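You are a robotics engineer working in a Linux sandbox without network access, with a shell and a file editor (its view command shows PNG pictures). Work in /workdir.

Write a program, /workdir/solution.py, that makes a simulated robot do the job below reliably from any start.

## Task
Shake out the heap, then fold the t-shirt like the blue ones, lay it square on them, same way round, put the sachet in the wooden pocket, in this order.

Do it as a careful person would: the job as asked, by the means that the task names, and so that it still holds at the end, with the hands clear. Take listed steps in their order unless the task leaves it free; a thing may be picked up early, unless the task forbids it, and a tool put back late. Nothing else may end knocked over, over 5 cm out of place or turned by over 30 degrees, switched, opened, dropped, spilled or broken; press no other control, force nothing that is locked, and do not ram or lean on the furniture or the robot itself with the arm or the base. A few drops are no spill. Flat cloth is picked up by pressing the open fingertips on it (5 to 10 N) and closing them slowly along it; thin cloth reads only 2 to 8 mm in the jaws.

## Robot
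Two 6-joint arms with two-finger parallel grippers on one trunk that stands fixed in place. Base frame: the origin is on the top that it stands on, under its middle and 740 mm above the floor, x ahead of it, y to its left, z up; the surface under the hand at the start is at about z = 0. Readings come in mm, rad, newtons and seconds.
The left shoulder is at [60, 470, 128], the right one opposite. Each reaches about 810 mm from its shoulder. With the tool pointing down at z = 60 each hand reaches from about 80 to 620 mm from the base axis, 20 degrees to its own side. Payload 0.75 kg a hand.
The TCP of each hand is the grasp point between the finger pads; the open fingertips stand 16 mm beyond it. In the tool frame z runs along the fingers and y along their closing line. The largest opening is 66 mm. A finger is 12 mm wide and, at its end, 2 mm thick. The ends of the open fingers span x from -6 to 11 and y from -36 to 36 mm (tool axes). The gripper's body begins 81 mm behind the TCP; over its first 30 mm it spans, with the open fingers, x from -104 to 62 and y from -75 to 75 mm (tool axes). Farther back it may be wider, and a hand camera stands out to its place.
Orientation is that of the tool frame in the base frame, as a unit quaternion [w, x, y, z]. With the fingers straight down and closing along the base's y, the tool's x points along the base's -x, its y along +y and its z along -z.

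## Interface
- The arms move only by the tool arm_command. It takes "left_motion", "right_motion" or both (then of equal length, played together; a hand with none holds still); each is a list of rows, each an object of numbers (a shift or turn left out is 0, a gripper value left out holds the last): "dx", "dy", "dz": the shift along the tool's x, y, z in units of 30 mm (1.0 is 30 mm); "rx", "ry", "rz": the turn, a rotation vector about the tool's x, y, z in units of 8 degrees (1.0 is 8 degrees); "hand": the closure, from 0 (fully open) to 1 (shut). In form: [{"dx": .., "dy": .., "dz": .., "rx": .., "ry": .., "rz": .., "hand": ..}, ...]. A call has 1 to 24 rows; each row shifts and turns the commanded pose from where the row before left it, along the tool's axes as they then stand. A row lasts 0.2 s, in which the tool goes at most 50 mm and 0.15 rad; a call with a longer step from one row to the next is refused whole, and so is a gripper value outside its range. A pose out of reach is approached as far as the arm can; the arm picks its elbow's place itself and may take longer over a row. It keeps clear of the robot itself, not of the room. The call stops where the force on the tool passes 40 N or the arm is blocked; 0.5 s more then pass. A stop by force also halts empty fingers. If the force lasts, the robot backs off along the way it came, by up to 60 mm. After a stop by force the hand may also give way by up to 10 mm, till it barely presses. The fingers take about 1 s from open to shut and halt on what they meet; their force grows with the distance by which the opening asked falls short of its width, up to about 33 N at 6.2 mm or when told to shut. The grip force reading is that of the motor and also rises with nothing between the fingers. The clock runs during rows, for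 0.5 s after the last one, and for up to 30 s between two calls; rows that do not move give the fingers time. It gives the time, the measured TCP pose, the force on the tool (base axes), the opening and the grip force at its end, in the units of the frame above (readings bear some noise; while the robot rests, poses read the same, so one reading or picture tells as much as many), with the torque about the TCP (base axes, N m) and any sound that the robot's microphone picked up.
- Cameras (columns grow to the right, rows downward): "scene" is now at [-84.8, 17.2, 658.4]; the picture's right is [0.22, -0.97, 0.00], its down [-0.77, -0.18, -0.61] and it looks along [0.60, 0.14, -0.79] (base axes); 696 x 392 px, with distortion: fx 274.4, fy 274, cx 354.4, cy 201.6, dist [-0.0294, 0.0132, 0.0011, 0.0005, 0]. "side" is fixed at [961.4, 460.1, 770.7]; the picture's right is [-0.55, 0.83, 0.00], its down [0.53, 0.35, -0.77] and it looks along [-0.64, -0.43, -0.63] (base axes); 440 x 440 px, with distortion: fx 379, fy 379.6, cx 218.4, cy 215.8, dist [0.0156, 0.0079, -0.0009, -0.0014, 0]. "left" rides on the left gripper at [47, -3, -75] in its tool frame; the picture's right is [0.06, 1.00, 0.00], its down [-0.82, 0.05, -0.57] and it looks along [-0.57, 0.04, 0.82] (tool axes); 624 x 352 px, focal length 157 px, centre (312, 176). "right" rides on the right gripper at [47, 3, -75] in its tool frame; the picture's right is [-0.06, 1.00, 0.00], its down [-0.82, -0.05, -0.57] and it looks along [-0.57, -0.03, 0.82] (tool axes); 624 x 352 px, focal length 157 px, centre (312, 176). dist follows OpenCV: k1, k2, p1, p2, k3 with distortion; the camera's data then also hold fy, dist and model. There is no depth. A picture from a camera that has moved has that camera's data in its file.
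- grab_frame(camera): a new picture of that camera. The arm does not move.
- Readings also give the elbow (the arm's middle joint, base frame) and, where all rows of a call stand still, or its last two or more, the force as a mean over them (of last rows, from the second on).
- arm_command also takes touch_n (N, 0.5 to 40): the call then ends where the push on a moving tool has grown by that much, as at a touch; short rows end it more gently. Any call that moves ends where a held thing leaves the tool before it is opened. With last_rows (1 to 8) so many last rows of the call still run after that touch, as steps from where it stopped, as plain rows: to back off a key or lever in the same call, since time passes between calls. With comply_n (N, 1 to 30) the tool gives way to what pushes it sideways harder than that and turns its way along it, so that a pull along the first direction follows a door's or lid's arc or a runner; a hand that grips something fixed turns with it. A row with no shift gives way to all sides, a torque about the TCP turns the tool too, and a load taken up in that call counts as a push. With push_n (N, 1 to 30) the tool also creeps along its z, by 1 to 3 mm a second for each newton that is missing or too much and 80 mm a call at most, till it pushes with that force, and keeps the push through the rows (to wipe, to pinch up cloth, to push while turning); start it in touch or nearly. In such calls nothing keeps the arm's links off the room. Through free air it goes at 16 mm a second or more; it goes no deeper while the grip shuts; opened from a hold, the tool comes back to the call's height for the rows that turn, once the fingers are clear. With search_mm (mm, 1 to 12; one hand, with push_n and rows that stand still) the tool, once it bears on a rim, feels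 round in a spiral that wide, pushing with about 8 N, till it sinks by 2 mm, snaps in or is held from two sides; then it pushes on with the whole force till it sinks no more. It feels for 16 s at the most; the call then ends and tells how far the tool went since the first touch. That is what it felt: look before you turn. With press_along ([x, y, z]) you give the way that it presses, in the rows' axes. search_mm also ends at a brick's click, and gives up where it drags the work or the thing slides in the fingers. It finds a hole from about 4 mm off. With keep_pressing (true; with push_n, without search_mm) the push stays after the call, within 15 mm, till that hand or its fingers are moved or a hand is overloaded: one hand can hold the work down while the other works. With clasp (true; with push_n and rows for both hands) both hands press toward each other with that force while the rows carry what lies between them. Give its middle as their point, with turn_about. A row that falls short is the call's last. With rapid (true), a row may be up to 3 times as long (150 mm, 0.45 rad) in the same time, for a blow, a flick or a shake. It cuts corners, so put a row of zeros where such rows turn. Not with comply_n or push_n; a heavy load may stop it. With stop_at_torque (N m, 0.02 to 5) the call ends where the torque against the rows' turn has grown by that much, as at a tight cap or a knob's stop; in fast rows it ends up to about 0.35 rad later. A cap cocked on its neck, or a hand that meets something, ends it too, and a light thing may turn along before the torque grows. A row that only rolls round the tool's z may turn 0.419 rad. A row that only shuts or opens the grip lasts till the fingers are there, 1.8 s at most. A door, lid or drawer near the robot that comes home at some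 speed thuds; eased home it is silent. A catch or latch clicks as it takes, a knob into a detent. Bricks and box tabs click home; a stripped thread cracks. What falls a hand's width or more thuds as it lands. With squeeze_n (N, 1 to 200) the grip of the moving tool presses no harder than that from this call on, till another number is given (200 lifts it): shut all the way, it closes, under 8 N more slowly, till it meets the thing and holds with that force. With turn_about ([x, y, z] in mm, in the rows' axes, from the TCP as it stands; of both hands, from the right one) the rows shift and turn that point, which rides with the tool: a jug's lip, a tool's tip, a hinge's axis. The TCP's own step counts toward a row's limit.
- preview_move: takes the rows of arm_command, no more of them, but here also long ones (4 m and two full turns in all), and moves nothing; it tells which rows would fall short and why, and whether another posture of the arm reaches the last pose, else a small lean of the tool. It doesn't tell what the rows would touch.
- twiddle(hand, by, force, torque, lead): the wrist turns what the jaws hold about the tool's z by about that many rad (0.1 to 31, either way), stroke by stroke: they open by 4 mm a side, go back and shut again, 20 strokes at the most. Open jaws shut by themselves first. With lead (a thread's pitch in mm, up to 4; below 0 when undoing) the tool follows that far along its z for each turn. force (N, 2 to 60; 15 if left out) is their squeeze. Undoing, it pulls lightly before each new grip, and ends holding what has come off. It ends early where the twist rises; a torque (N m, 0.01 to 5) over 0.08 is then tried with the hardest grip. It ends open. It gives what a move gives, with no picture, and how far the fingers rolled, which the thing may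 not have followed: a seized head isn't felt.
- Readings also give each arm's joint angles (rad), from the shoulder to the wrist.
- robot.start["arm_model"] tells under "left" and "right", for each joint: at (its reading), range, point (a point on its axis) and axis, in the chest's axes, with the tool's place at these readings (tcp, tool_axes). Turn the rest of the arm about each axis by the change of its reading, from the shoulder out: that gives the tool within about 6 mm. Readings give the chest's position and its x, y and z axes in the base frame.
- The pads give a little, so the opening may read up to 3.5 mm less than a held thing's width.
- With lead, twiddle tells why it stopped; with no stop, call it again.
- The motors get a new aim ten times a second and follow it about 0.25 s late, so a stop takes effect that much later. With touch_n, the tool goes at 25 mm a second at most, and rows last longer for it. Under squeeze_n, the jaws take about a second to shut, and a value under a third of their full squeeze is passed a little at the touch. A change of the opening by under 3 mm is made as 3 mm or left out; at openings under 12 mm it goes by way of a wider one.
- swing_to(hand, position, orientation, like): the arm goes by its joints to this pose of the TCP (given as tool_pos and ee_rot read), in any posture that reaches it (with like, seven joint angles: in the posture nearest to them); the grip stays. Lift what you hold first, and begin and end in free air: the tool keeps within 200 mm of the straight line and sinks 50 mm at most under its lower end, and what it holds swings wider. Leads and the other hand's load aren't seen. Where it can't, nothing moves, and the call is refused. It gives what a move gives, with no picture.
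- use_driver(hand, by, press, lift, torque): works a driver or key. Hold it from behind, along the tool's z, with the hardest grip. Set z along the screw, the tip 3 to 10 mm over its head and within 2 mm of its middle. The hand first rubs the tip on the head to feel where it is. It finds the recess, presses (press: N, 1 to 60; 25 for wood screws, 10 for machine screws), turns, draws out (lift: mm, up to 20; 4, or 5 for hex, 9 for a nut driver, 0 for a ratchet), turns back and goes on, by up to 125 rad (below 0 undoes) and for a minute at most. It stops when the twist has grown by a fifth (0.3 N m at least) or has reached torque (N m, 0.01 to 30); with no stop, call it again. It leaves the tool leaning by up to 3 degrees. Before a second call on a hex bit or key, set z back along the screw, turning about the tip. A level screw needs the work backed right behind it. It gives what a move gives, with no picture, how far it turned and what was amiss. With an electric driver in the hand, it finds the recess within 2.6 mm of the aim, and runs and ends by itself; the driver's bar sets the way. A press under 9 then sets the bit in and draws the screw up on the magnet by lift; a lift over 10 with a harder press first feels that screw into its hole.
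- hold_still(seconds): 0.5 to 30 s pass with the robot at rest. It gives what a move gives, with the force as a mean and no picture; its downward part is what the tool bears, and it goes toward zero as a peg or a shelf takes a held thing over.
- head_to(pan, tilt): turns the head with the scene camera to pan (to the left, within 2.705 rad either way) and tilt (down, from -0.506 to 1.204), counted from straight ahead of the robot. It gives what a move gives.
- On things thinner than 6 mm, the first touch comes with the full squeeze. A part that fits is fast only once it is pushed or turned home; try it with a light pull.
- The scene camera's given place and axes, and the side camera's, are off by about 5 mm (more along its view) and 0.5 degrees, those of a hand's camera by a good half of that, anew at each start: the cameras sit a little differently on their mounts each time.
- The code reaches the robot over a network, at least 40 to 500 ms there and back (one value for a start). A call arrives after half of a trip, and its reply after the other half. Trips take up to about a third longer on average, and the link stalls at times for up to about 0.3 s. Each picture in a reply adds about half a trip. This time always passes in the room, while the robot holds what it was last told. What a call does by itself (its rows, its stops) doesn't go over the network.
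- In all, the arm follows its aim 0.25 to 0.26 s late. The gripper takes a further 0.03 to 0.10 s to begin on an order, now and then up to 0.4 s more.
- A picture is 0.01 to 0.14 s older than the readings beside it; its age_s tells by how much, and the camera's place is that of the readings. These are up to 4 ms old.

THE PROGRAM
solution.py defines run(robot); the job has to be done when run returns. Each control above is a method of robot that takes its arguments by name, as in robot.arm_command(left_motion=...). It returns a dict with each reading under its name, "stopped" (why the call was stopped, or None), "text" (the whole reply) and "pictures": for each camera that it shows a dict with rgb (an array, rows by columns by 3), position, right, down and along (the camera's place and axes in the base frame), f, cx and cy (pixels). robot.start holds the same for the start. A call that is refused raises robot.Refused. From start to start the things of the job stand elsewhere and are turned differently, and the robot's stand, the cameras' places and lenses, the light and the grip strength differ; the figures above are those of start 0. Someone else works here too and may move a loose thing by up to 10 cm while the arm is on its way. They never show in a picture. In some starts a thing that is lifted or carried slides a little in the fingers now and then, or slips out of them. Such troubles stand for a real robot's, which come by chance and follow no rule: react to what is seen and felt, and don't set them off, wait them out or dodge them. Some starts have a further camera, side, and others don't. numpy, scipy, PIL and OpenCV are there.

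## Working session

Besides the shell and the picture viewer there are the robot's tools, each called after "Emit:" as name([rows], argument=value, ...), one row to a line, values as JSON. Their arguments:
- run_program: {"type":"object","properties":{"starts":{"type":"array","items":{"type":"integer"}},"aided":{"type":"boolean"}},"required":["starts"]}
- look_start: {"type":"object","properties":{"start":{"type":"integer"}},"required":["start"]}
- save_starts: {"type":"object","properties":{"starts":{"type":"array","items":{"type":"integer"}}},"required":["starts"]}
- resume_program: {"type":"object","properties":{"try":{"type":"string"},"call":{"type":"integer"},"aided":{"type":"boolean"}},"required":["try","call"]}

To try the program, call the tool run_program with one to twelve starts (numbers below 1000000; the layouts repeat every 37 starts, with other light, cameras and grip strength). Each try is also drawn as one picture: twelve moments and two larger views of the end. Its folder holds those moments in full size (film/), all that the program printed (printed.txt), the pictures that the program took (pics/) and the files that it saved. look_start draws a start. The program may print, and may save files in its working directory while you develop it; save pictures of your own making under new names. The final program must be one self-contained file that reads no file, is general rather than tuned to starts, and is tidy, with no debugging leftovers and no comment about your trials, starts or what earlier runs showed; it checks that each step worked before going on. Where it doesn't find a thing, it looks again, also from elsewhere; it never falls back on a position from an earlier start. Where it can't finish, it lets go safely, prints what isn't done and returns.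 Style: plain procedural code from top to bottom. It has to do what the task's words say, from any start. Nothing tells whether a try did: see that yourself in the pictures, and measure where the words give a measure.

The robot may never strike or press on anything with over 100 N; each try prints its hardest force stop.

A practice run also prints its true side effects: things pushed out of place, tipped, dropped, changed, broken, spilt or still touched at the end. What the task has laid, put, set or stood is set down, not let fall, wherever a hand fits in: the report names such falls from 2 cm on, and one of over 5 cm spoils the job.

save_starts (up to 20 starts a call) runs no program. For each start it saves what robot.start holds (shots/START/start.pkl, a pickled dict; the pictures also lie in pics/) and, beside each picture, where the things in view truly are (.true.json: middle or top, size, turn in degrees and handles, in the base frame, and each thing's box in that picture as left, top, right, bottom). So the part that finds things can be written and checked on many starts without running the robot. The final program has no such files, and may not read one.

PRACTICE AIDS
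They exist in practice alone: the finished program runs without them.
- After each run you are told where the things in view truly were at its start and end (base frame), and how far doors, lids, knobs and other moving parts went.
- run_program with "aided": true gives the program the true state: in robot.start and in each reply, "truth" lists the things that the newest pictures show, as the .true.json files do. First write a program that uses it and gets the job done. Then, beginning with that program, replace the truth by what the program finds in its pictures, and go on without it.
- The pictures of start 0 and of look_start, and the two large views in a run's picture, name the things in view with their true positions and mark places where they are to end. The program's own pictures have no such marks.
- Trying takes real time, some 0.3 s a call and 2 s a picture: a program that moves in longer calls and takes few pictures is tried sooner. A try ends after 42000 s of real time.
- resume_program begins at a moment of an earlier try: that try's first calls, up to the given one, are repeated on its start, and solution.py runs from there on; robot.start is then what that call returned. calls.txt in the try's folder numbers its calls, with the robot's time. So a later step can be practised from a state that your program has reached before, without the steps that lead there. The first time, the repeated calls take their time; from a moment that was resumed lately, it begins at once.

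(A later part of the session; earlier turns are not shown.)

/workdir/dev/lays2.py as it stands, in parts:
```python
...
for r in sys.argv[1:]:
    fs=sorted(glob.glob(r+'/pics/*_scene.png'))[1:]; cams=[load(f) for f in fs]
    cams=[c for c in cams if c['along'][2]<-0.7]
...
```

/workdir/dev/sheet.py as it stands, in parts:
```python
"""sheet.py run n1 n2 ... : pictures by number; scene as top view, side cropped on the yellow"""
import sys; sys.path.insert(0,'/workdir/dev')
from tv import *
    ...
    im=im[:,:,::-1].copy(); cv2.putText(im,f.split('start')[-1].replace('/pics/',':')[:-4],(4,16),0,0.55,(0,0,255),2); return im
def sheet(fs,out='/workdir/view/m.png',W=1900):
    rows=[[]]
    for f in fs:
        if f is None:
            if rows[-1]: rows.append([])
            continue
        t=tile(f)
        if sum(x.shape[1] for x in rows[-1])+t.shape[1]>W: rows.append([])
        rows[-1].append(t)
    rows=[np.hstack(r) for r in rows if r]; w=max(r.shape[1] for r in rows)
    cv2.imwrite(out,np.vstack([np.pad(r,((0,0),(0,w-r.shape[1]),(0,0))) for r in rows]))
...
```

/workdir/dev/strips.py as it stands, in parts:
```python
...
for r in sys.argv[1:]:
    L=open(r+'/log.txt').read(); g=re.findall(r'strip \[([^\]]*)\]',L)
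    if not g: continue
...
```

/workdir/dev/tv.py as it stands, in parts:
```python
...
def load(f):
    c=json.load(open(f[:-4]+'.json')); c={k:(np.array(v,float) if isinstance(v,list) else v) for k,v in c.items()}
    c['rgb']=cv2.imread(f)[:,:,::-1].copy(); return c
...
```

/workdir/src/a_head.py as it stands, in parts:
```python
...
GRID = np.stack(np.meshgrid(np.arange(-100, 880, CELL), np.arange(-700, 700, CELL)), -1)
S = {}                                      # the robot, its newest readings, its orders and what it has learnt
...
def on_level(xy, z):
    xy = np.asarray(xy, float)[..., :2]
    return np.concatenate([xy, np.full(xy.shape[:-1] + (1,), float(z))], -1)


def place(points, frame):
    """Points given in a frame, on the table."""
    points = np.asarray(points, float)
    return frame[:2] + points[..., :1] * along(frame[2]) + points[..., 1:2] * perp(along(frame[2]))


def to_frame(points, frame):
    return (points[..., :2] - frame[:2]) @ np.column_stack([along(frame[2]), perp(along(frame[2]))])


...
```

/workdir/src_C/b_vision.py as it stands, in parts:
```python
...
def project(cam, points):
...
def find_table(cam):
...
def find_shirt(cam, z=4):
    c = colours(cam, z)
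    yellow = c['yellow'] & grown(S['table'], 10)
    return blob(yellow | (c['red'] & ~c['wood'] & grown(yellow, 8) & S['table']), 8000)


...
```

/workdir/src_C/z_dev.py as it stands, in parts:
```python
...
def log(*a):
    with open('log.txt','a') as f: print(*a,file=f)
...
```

View /workdir/view/a.png

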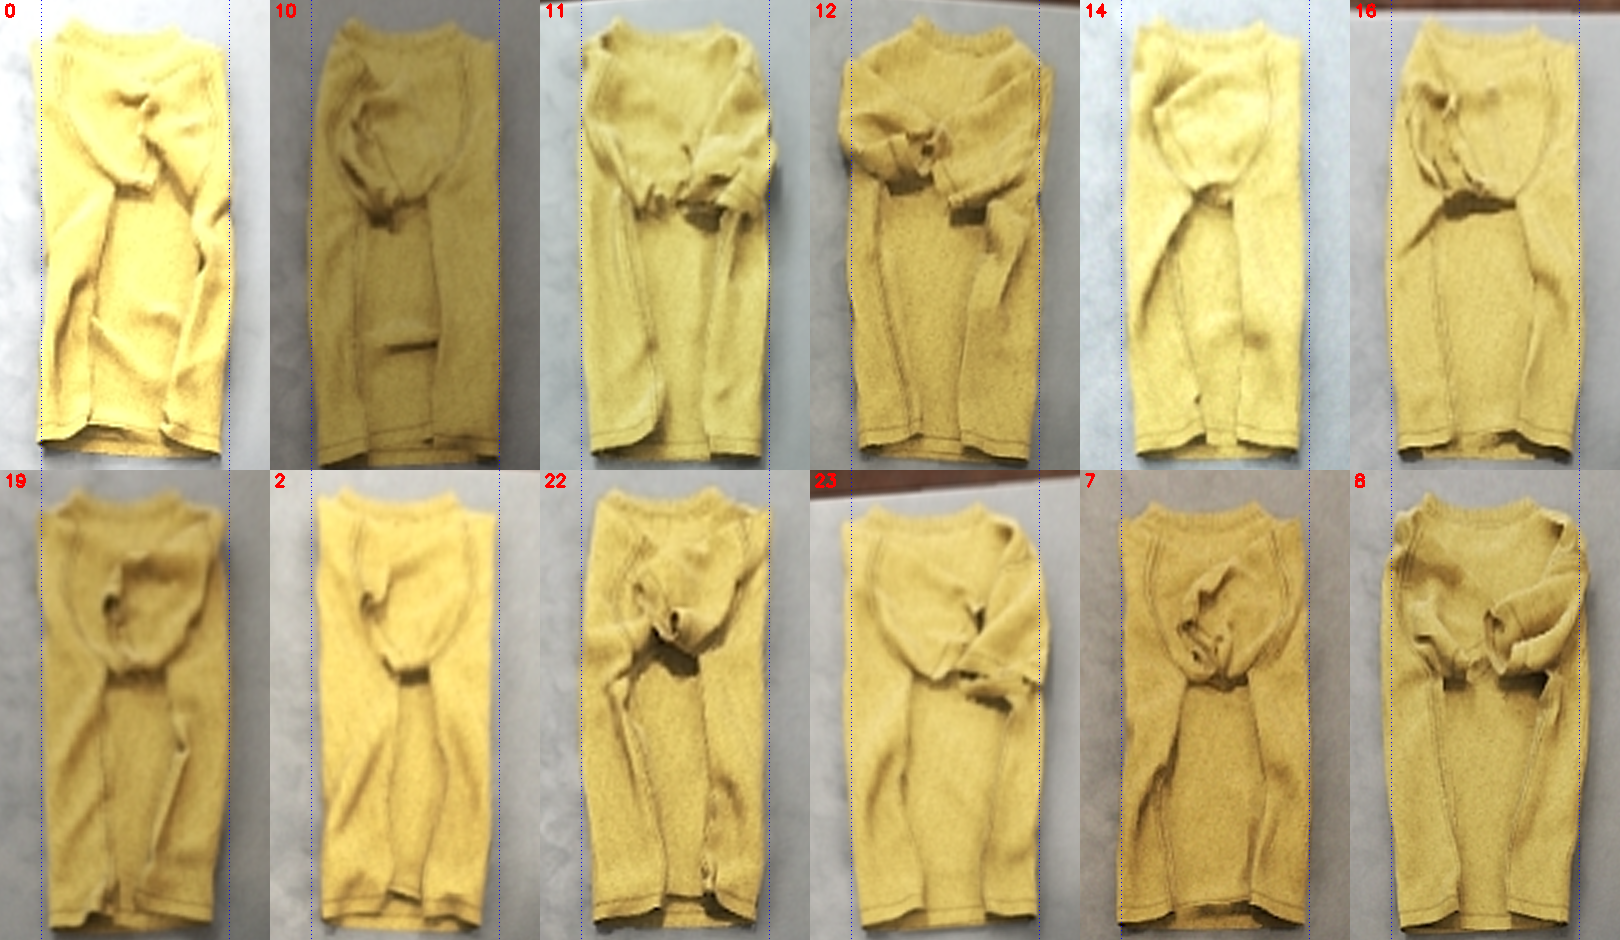

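```bash
cd /workdir; cat > dev/packs.py <<'E'
"""packs.py runs..: the packet (first scene picture after the half fold, or K-th), top view and side crop"""
import sys,re,glob; sys.path.insert(0,'/workdir/dev'); sys.path.insert(0,'/workdir')
from tv import load
import numpy as np, cv2, os, solution as m
from sheet import tile
m.log=lambda *a:None
rows=[]
for r in sys.argv[1:]:
    L=open(r+'/log.txt').read(); g=re.findall(r'strip \[([^\]]*)\]',L)
    if not g: continue
    fr=np.array(g[-1].split(),float)
    fs=sorted(glob.glob(r+'/pics/*_scene.png'))[1:]; cams=[load(f) for f in fs]; m.S['table']=m.find_table(cams[0]); seen=False; got=[]
    for f,c in zip(fs,cams):
        sh=m.find_shirt(c)
        if sh is None: continue
        P=m.to_frame(m.GRID[sh],fr); ln=np.ptp(P[:,0]); w=np.ptp(P[:,1])
        if ln>390 and w<290: seen=True
        if seen and 170<ln<290 and w<260 and P[:,0].min()<90: got.append((f,c))
    if not got: continue
    f,c=got[int(os.environ.get('K',0))]
    uu,vv=np.meshgrid(np.arange(290,-10,-.65),np.arange(130,-130,-.65),indexing='ij')
    im=cv2.remap(c['rgb'],m.project(c,m.on_level(m.place(np.stack([uu,vv],-1),fr),10)),None,cv2.INTER_CUBIC)[:,:,::-1].copy()
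    for v in(-94,94): im[::4,int((130+v)/.65)]=(255,0,0)
    cv2.putText(im,r.split('start')[-1]+':'+os.path.basename(f)[:3],(4,16),0,0.55,(0,0,255),2); rows.append(im)
n=4
while len(rows)%n: rows.append(rows[0]*0)
cv2.imwrite('/workdir/view/m.png',np.vstack([np.hstack(rows[i:i+n]) for i in range(0,len(rows),n)]))
E
python3 dev/packs.py runs/020_*
```

```text
(no output)
```

View /workdir/view/m.png

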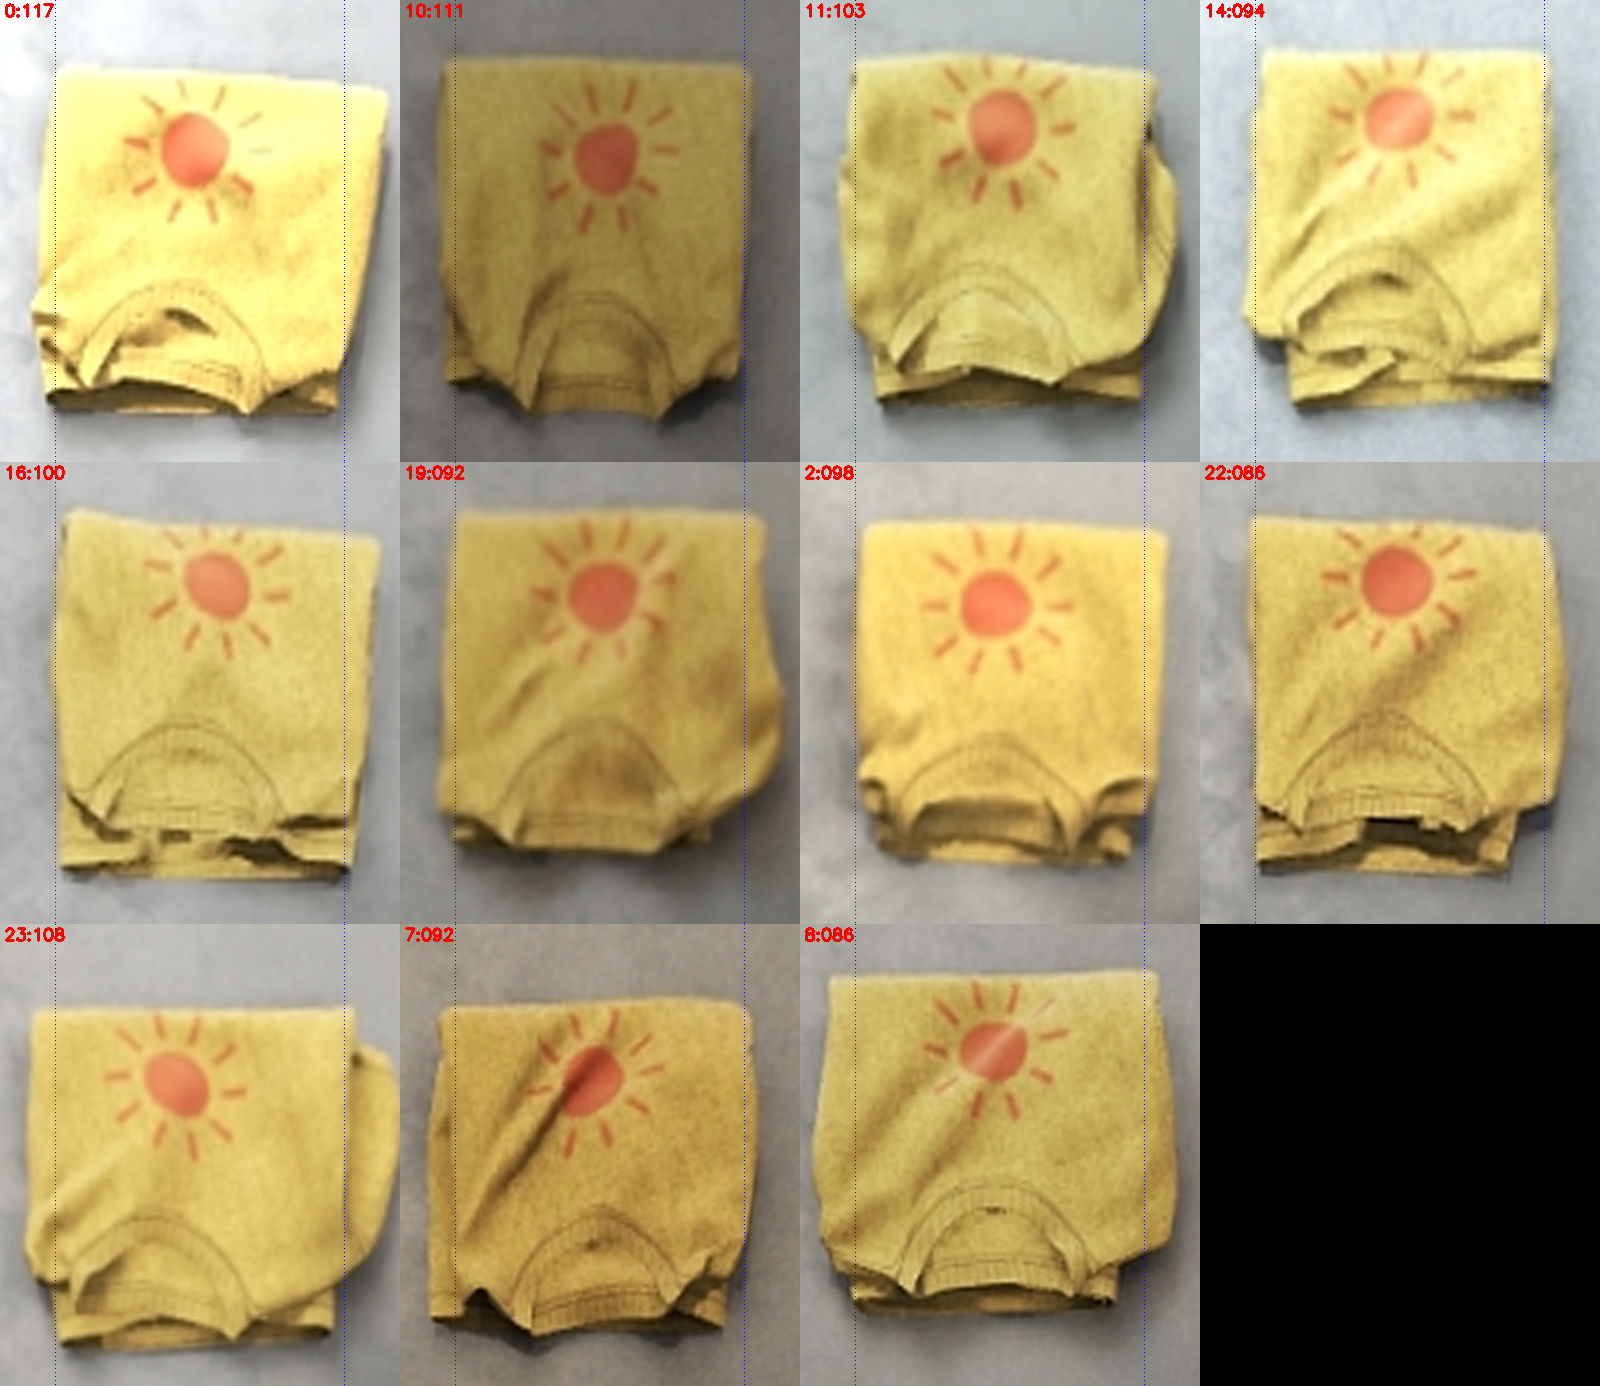

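```bash
cd /workdir; for s in 0 7 11 22 2 8; do echo "## $s: $(ls runs/020_start$s/pics/*.png | sed 's/.*pics.//; s/.png//' | tail -26 | tr '\n' ' ')"; done; for s in 0 7 22; do echo "#### $s"; awk '/packet/{f=1} f' runs/020_start$s/log.txt | grep -v "truth\|centre" | sed 's/np.float64//g; s/array//g' | cut -c1-130 | awk '/corner/{g=1} g' | head -30; done
```

```text
## 0: 083_left 084_right 090_right 102_scene 104_left 105_right 110_side 112_side 114_side 117_scene 118_scene 119_scene 121_left 126_scene 128_scene 129_scene 130_scene 132_left 133_right 139_side 141_scene 142_side 144_scene 145_side 147_side 148_scene 
## 7: 070_left 071_right 078_left 084_side 087_side 089_side 092_scene 093_scene 094_scene 096_left 101_scene 103_scene 104_scene 105_scene 107_left 108_right 114_side 116_scene 117_side 123_scene 125_left 130_scene 132_scene 133_scene 135_left 136_right 
## 11: 059_right 072_scene 074_left 075_right 087_scene 089_left 090_right 096_side 098_side 101_side 103_scene 104_scene 105_scene 107_left 112_scene 114_scene 115_scene 116_scene 118_left 119_right 125_side 127_scene 128_side 131_scene 133_left 134_right 
## 22: 086_scene 087_scene 088_scene 090_left 095_scene 097_scene 098_scene 099_scene 101_left 102_right 107_side 109_scene 110_side 113_scene 115_left 116_right 122_side 124_scene 125_side 128_scene 130_left 131_right 137_side 139_scene 140_side 143_scene 
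## 2: 044_left 045_right 057_scene 059_left 060_right 073_scene 075_left 076_right 084_left 090_side 093_side 095_side 098_scene 099_scene 100_scene 102_left 107_scene 109_scene 110_scene 111_scene 113_left 114_right 121_side 123_scene 124_side 127_scene 
## 8: 073_right 078_side 081_side 083_side 086_scene 087_scene 088_scene 090_left 095_scene 097_scene 098_scene 099_scene 101_left 102_right 109_left 113_side 116_scene 117_side 120_scene 122_left 123_right 129_left 134_side 136_scene 137_side 141_scene 
#### 0
   corner left 21 100
   corner right 35 100
   match left [-20. -12.] miss 0.038
   edge left -1.0
   edge left -2.0
   match right [10. -4.] miss 0.036
   edge right -1.0
   edge right 2.0
   lag {'left': ([0.5, 2.4, 1.4]), 'right': ([0.5, 0.4, 5. ])} F {'left': (0.4), 'right': (1.9)}
[down] t=170.8
    l tip=[154.6  27.8  18.4] err=[ 2.8 -2.6  5.8] F=[-0.2, -1.2, 2.0] w=49.7 g=0.1
    r tip=[ 175.7 -142.4   17.2] err=[2.7 2.  7.5] F=[0.6, 2.3, 2.1] w=49.3 g=0.0
[down] t=171.8
    l tip=[154.3  26.6  15.2] err=[ 2.5 -3.9 12.2] F=[-4.5, 8.8, 18.6] w=49.9 g=0.7
    r tip=[ 175.8 -141.5   14.6] err=[ 2.8  2.9 12.2] F=[-5.9, -10.1, 21.0] w=49.3 g=0.0
[pinch] t=173.8
    l tip=[170.1   9.4   6.4] err=[ 0.2 -2.3 10.4] F=[-3.0, 5.5, 8.6] w=3.7 g=33.2
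    r tip=[ 194.5 -129.6    4.1] err=[0.7 0.8 7.8] F=[-2.8, -5.1, 9.2] w=1.8 g=32.8
   behind 0.0 w [3.7, 1.8] T -0.6
   behind 0.0 w [3.5, 1.8] T -4.0
   scene error [-10.   -5.7]
   hang 198 collar 34 span 80 pile [371.9 195.6 -12.6]
   lag {'left': ([-0.,  0.,  2.]), 'right': ([-2., -1.,  5.])} T -1.3
   lag {'left': ([ 4.,  0., -7.]), 'right': ([  1.,  -0., -12.])} T -0.0
   lag {'left': ([ 2., -1., -1.]), 'right': ([  0.,  -1., -18.])} T 3.1
Traceback (most recent call last):
  File "solution.py", line 1474, in run
    try: _run(robot); log('end',S['reading']['time_s'])
         ~~~~^^^^^^^
  File "solution.py", line 1414, in run
#### 7
   corner left 27 103
   corner right 32 97
   match left [12. 16.] miss 0.012
   edge left 0.0
   edge left -2.0
   match right [8. 2.] miss 0.037
   edge right -1.0
   edge right 0.0
   lag {'left': ([1.1, 1.2, 3.5]), 'right': ([1. , 4.6, 5.8])} F {'left': (0.7), 'right': (1.8)}
[down] t=141.9
    l tip=[188.8  54.2  14.1] err=[ 4.5 -4.5  8.5] F=[1.2, -0.5, 1.5] w=45.9 g=0.2
    r tip=[ 182.7 -138.1   11.2] err=[3.  5.7 7.6] F=[-3.1, -1.7, 10.1] w=46.6 g=0.3
[down] t=142.9
    l tip=[188.7  55.    7.8] err=[ 4.4 -3.7 11.3] F=[-2.5, 6.9, 16.7] w=46.2 g=0.7
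[pinch] t=144.9
    l tip=[204.9  41.3  -0.8] err=[ 1.1 -0.3  6.4] F=[-2.2, 4.6, 4.0] w=2.0 g=32.6
    r tip=[ 199.9 -129.5    3.4] err=[ 0.5 -1.5  3.5] F=[-2.9, -3.7, 3.9] w=1.7 g=32.7
   behind 0.0 w [2.0, 1.4] T 0.4
   MISHAP RuntimeError: a hand lost what it held
[mishap] t=149.1
    l tip=[371.8  48.1 295.2] err=[-3.3  2.1  3.7] F=[-5.3, 4.2, -3.7] w=2.0 g=33.1
    r tip=[ 369.3 -142.   290.1] err=[-1.8 -2.3 -1.4] F=[-4.1, -2.0, -3.2] w=0.7 g=33.3
== 161.1 board [198.7 243.6 -12.8] goal [317.1 308.4  11.4]
   board [198.7 243.6 -12.8] by hand [210.7 264.6 -15.8]
[wall] t=167.1
    l tip=[190.1 204.1  12.3] err=[ 2.3 -4.7  6.3] F=[0.5, -1.1, 4.1] w=6.1 g=33.1
   at [318.52020313 313.387123     9.97872267] goal [317.10574324 308.35159467  11.37119832]
== 172.6 board [317.9 313.5   9.7] goal [317.1 308.4  11.4]
== 172.6 shake out None hem 10.9 area 46184.0 print False
   place [165. -55.] room 93
#### 22
   corner left 30 99
   corner right 55 95
   match left [ 0. 10.] miss 0.02
   edge left -1.0
   edge left 0.0
   match right [-6.  8.] miss 0.022
   edge right 3.0
   edge right -3.0
   lag {'left': ([ 0.7, -0.1,  6.1]), 'right': ([0.2, 2.8, 7.8])} F {'left': (2.6), 'right': (3.9)}
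[down] t=141.8
    l tip=[165.5  37.5  10.2] err=[ 2.2 -1.4  6.9] F=[-1.1, 3.0, 6.7] w=46.9 g=0.0
    r tip=[ 200.1 -141.    11.5] err=[0.9 4.1 9.9] F=[-5.8, -6.3, 22.8] w=46.9 g=1.0
[pinch] t=143.8
    l tip=[184.3  24.4   1.4] err=[-0.5  0.8  5.7] F=[-2.3, 5.0, 4.7] w=1.8 g=30.3
    r tip=[ 216.2 -127.5    5.1] err=[-1.1 -0.2  4.9] F=[-3.0, -4.4, 3.5] w=2.2 g=31.2
   behind 2580.0 w [1.8, 2.2] T 0.2
   SCOOP AGAIN
   corner left 39 112
   corner right 68 108
   match left [2. 8.] miss 0.026
   edge left 1.0
   edge left 0.0
   match right [-8. 10.] miss 0.018
   edge right 0.0
   edge right 0.0
   lag {'left': ([-0.7,  4.8,  1.7]), 'right': ([-0.1, -0.9,  4.9])} F {'left': (0.8), 'right': (1.7)}
[down] t=157.9
    l tip=[175.7  50.4   7.3] err=[1.2 2.4 3.9] F=[-1.6, 2.4, 2.3] w=44.7 g=0.0
    r tip=[ 209.8 -145.4    7.9] err=[1.5 2.9 8.3] F=[-1.8, -1.6, 11.7] w=44.4 g=0.9
[down] t=159.0
```

```bash
cd /workdir; H=300 B=100,520,-260,160 python3 dev/sheet.py runs/020_start0 132 133 139 141 142 144 145 147 runs/020_start7 107 108 114 116 117 runs/020_start22 107 109 110 122 124 125 runs/020_start2 121 123 124 127 runs/020_start11 125 127 128 131
```

```text
(no output)
```

View /workdir/view/m.png

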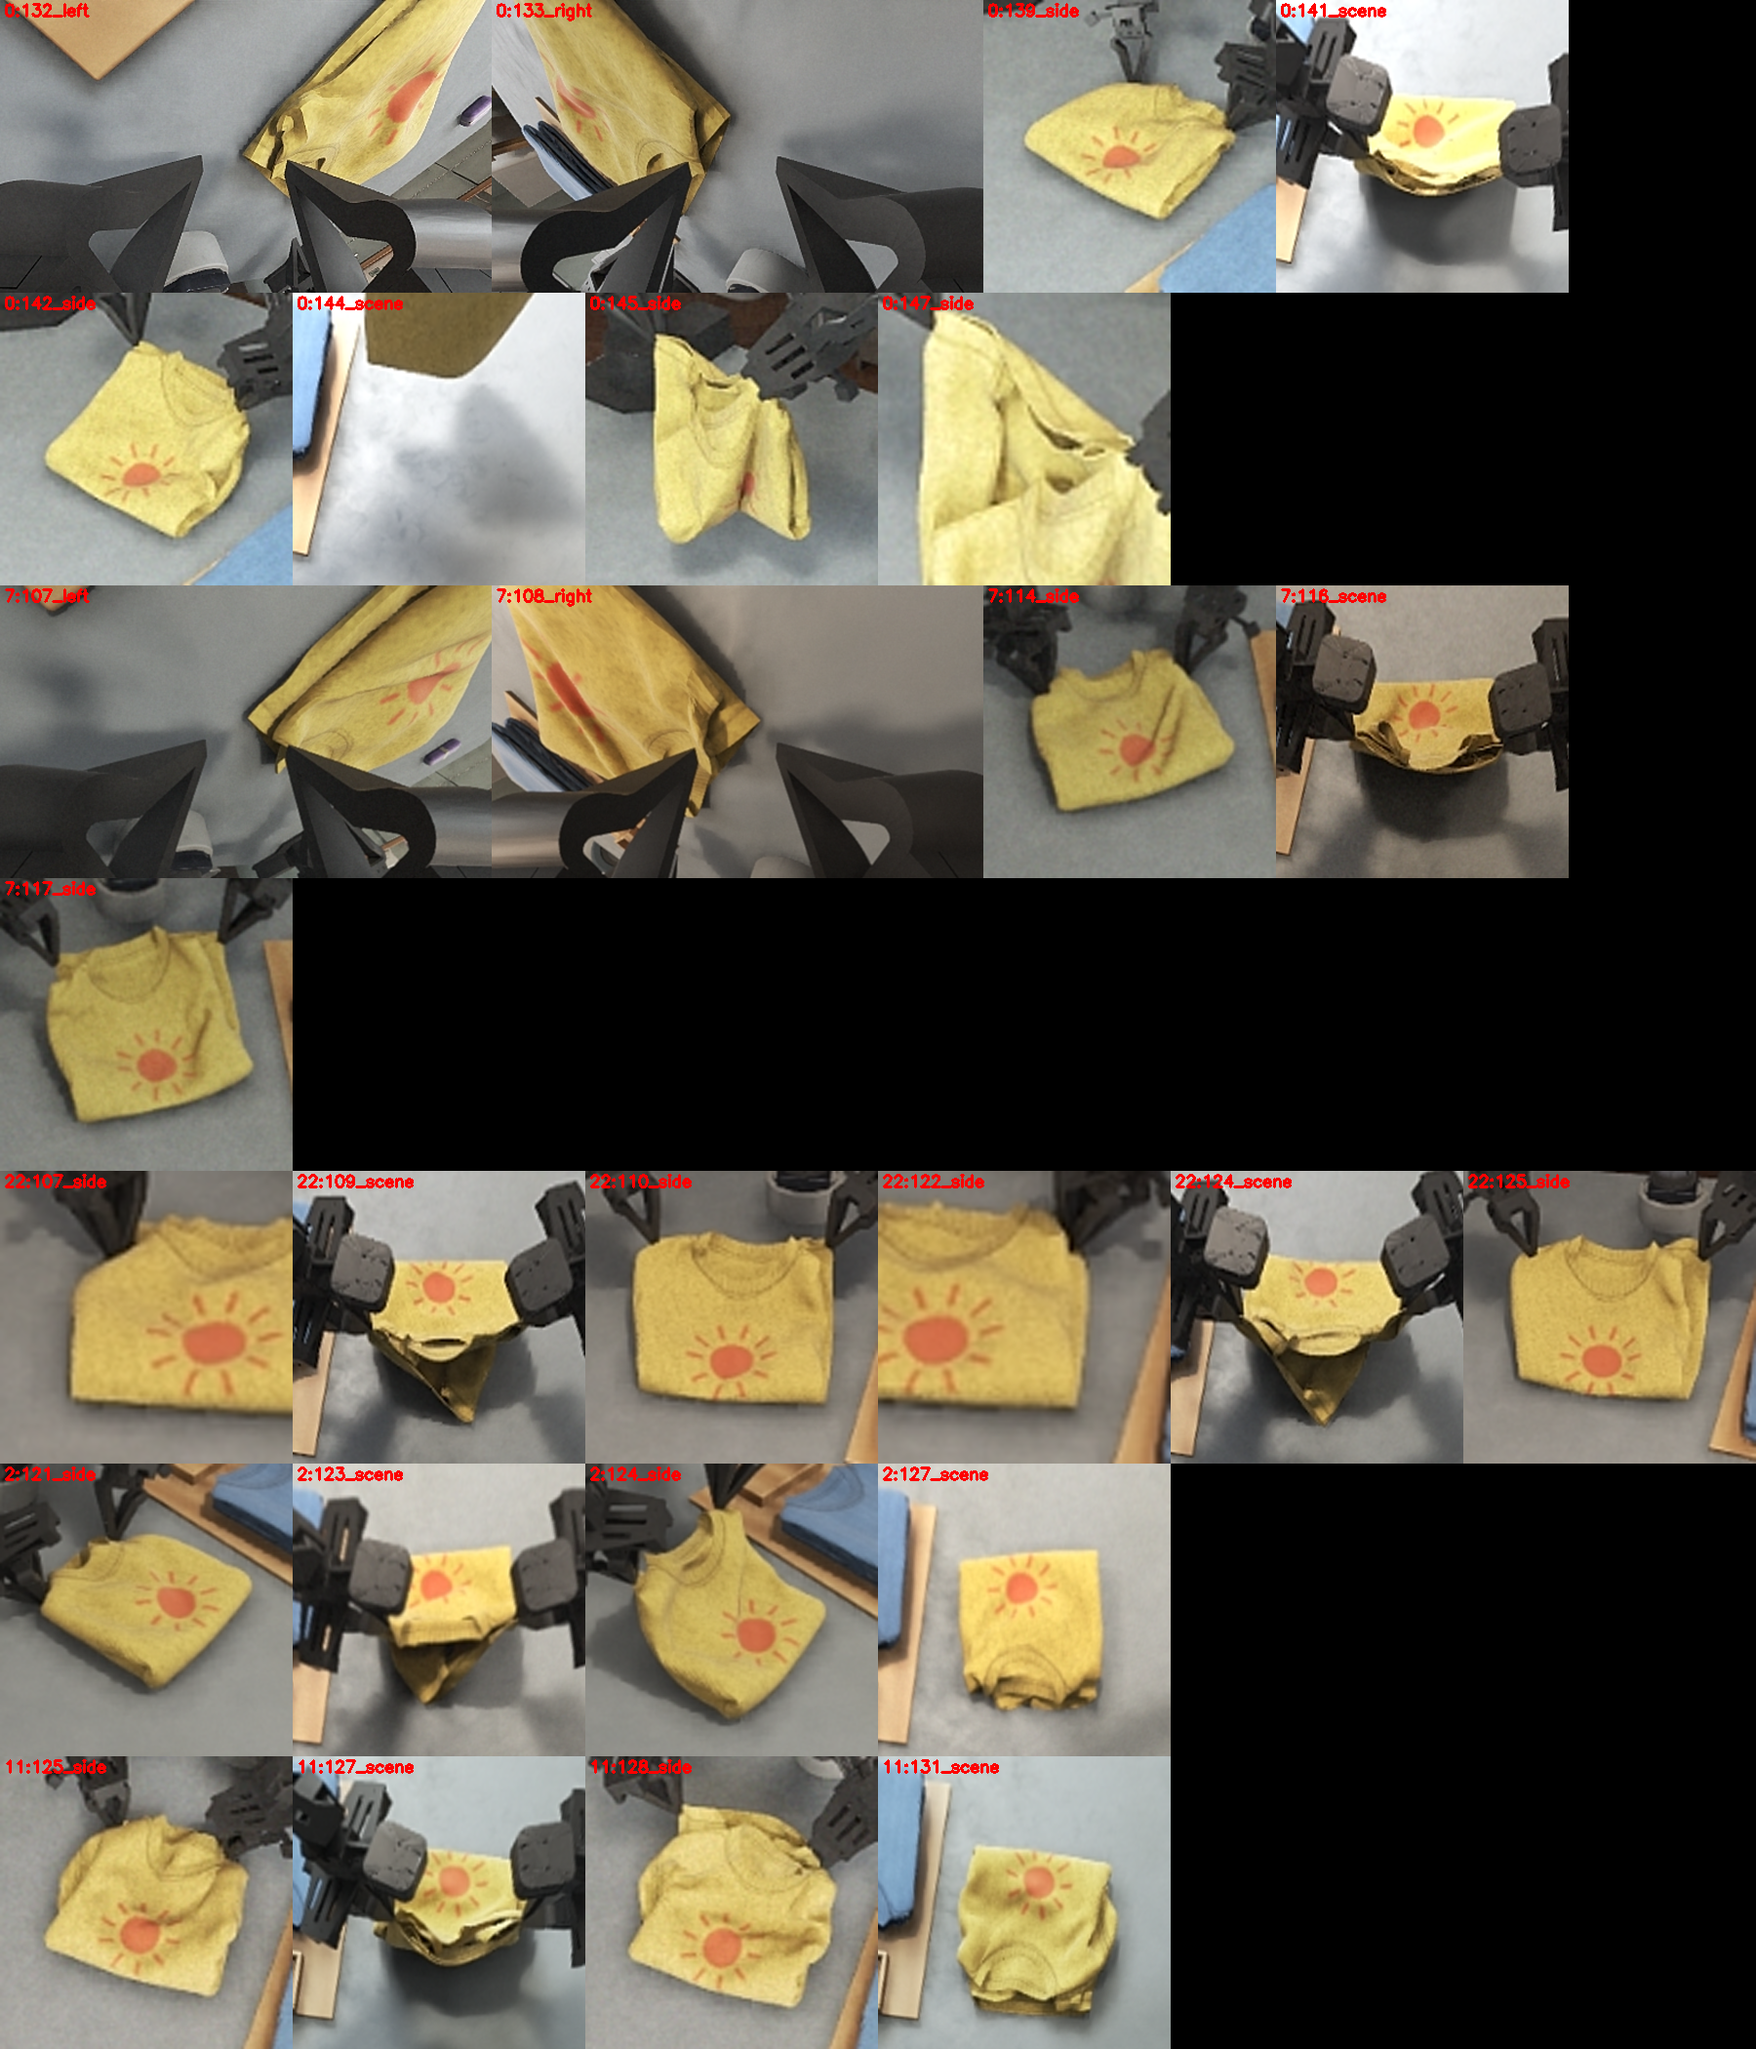

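```bash
cd /workdir; K=flat N=4 python3 dev/strips.py runs/020_*; for r in runs/020_*; do echo "## ${r#*start}: $(grep -E "sides cuff|  fold (left|right)" $r/log.txt | sed 's/np.float64//g; s/array//g; s/ \+/ /g' | tail -4 | tr '\n' '|' | cut -c1-260)"; grep "strip" $r/log.txt | sed 's/.*\[(/(/' | cut -c1-170; done
```

```text
## 0: == 102.8 sides cuff {'left': ([270., 223.]), 'right': ([315., 185.])}| fold left [270. 198.] [310. 215.] -41| fold right [315. 160.] [315. 160.] 14|== 133.7 sides cuff {'left': ([325., 89.]), 'right': ([250., 106.])}|
(20, 98, 86), (60, 96, 88), (100, 94, 94), (140, 90, 98), (180, 88, 99), (220, 91, 98), (260, 92, 96), (300, 95, 94), (340, 98, 93), (380, 100, 90)]
## 10: == 100.1 sides cuff {'left': ([259., 196.]), 'right': ([277., 216.])}| fold left [259. 179.] [276. 206.] -32| fold right [277. 194.] [310. 212.] -38|== 128.7 sides cuff {'left': ([254., 99.]), 'right': ([284., 89.])}|
(20, 88, 94), (60, 92, 96), (100, 95, 96), (140, 98, 95), (180, 98, 96), (220, 98, 94), (260, 95, 95), (300, 95, 93), (340, 90, 94), (380, 83, 92)]
## 11: == 101.0 sides cuff {'left': ([271., 208.]), 'right': ([253., 189.])}| fold left [271. 189.] [273. 191.] -17| fold right [253. 165.] [253. 165.] 9|== 124.7 sides cuff {'left': ([263., 83.]), 'right': ([276., 112.])}|
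(20, 86, 88), (60, 87, 89), (100, 93, 91), (140, 94, 93), (180, 96, 95), (220, 95, 94), (260, 95, 94), (300, 96, 101), (340, 93, 94), (380, 91, 86)]
## 12: == 134.5 sides cuff {'left': ([288., 203.]), 'right': ([257., 200.])}| fold left [288. 178.] [321. 173.] 1| fold right [257. 183.] [280. 185.] -11|== 174.7 sides cuff {'left': ([320., 115.]), 'right': ([325., 96.])}|
(20, 87, 87), (60, 90, 91), (100, 93, 94), (140, 95, 95), (180, 99, 96), (220, 98, 97), (260, 95, 96), (300, 103, 100), (340, 106, 105), (380, 103, 107)]
## 14: == 101.3 sides cuff {'left': ([267., 218.]), 'right': ([281., 215.])}| fold left [267. 197.] [287. 211.] -37| fold right [281. 199.] [309. 218.] -44|== 129.9 sides cuff {'left': ([263., 89.]), 'right': ([283., 83.])}|
(20, 79, 85), (60, 84, 86), (100, 88, 86), (140, 88, 88), (180, 87, 89), (220, 89, 87), (260, 88, 86), (300, 86, 86), (340, 84, 86), (380, 81, 87)]
## 16: == 95.0 sides cuff {'left': ([300., 188.]), 'right': ([274., 218.])}| fold left [300. 174.] [300. 174.] 0| fold right [274. 195.] [296. 209.] -35|== 126.0 sides cuff {'left': ([267., 99.]), 'right': ([233., 92.])}|
(20, 87, 89), (60, 90, 94), (100, 96, 98), (140, 98, 98), (180, 100, 96), (220, 98, 94), (260, 96, 93), (300, 94, 92), (340, 89, 92), (380, 82, 92)]
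## 19: == 98.0 sides cuff {'left': ([265., 221.]), 'right': ([278., 195.])}| fold left [265. 201.] [293. 212.] -38| fold right [278. 175.] [299. 181.] -7|== 126.6 sides cuff {'left': ([325., 92.]), 'right': ([258., 100.])}|
(20, 87, 79), (60, 87, 81), (100, 88, 89), (140, 90, 94), (180, 92, 96), (220, 92, 97), (260, 93, 95), (300, 92, 95), (340, 97, 89), (380, 97, 88)]
## 2: == 85.5 sides cuff {'left': ([269., 213.]), 'right': ([275., 220.])}| fold left [269. 194.] [312. 217.] -43| fold right [275. 196.] [298. 197.] -23|== 115.4 sides cuff {'left': ([315., 82.]), 'right': ([285., 93.])}|
(20, 84, 77), (60, 85, 84), (100, 81, 86), (140, 84, 86), (180, 84, 85), (220, 86, 85), (260, 86, 86), (300, 88, 86), (340, 90, 88), (380, 87, 89)]
## 22: == 74.4 sides cuff {'left': ([316., 180.]), 'right': ([290., 219.])}| fold left [316. 162.] [316. 162.] 12| fold right [290. 198.] [317. 208.] -34|== 103.8 sides cuff {'left': ([248., 99.]), 'right': ([296., 86.])}|
(20, 83, 83), (60, 83, 89), (100, 87, 89), (140, 92, 88), (180, 95, 90), (220, 96, 90), (260, 94, 89), (300, 91, 91), (340, 89, 94), (380, 83, 95)]
## 23: == 107.4 sides cuff {'left': ([262., 215.]), 'right': ([248., 189.])}| fold left [262. 193.] [288. 215.] -41| fold right [248. 161.] [248. 161.] 13|== 146.4 sides cuff {'left': ([240., 90.]), 'right': ([265., 116.])}|
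(20, 87, 92), (60, 92, 92), (100, 95, 93), (140, 98, 97), (180, 101, 99), (220, 102, 99), (260, 100, 103), (300, 100, 103), (340, 99, 98), (380, 102, 86)]
## 7: == 70.7 sides cuff {'left': ([265., 224.]), 'right': ([272., 219.])}| fold left [265. 202.] [286. 213.] -39| fold right [272. 194.] [283. 201.] -27|== 95.2 sides cuff {'left': ([288., 88.]), 'right': ([268., 96.])}|
(20, 98, 90), (60, 99, 93), (100, 96, 96), (140, 93, 97), (180, 89, 96), (220, 90, 94), (260, 93, 91), (300, 92, 92), (340, 93, 89), (380, 96, 88)]
## 8: == 81.5 sides cuff {'left': ([251., 196.]), 'right': ([285., 192.])}| fold left [251. 173.] [267. 176.] -2| fold right [285. 172.] [280. 174.] 0|== 105.1 sides cuff {'left': ([276., 102.]), 'right': ([259., 105.])}|
(20, 88, 85), (60, 90, 88), (100, 93, 95), (140, 99, 99), (180, 102, 104), (220, 103, 105), (260, 104, 104), (300, 103, 103), (340, 102, 103), (380, 90, 100)]
```

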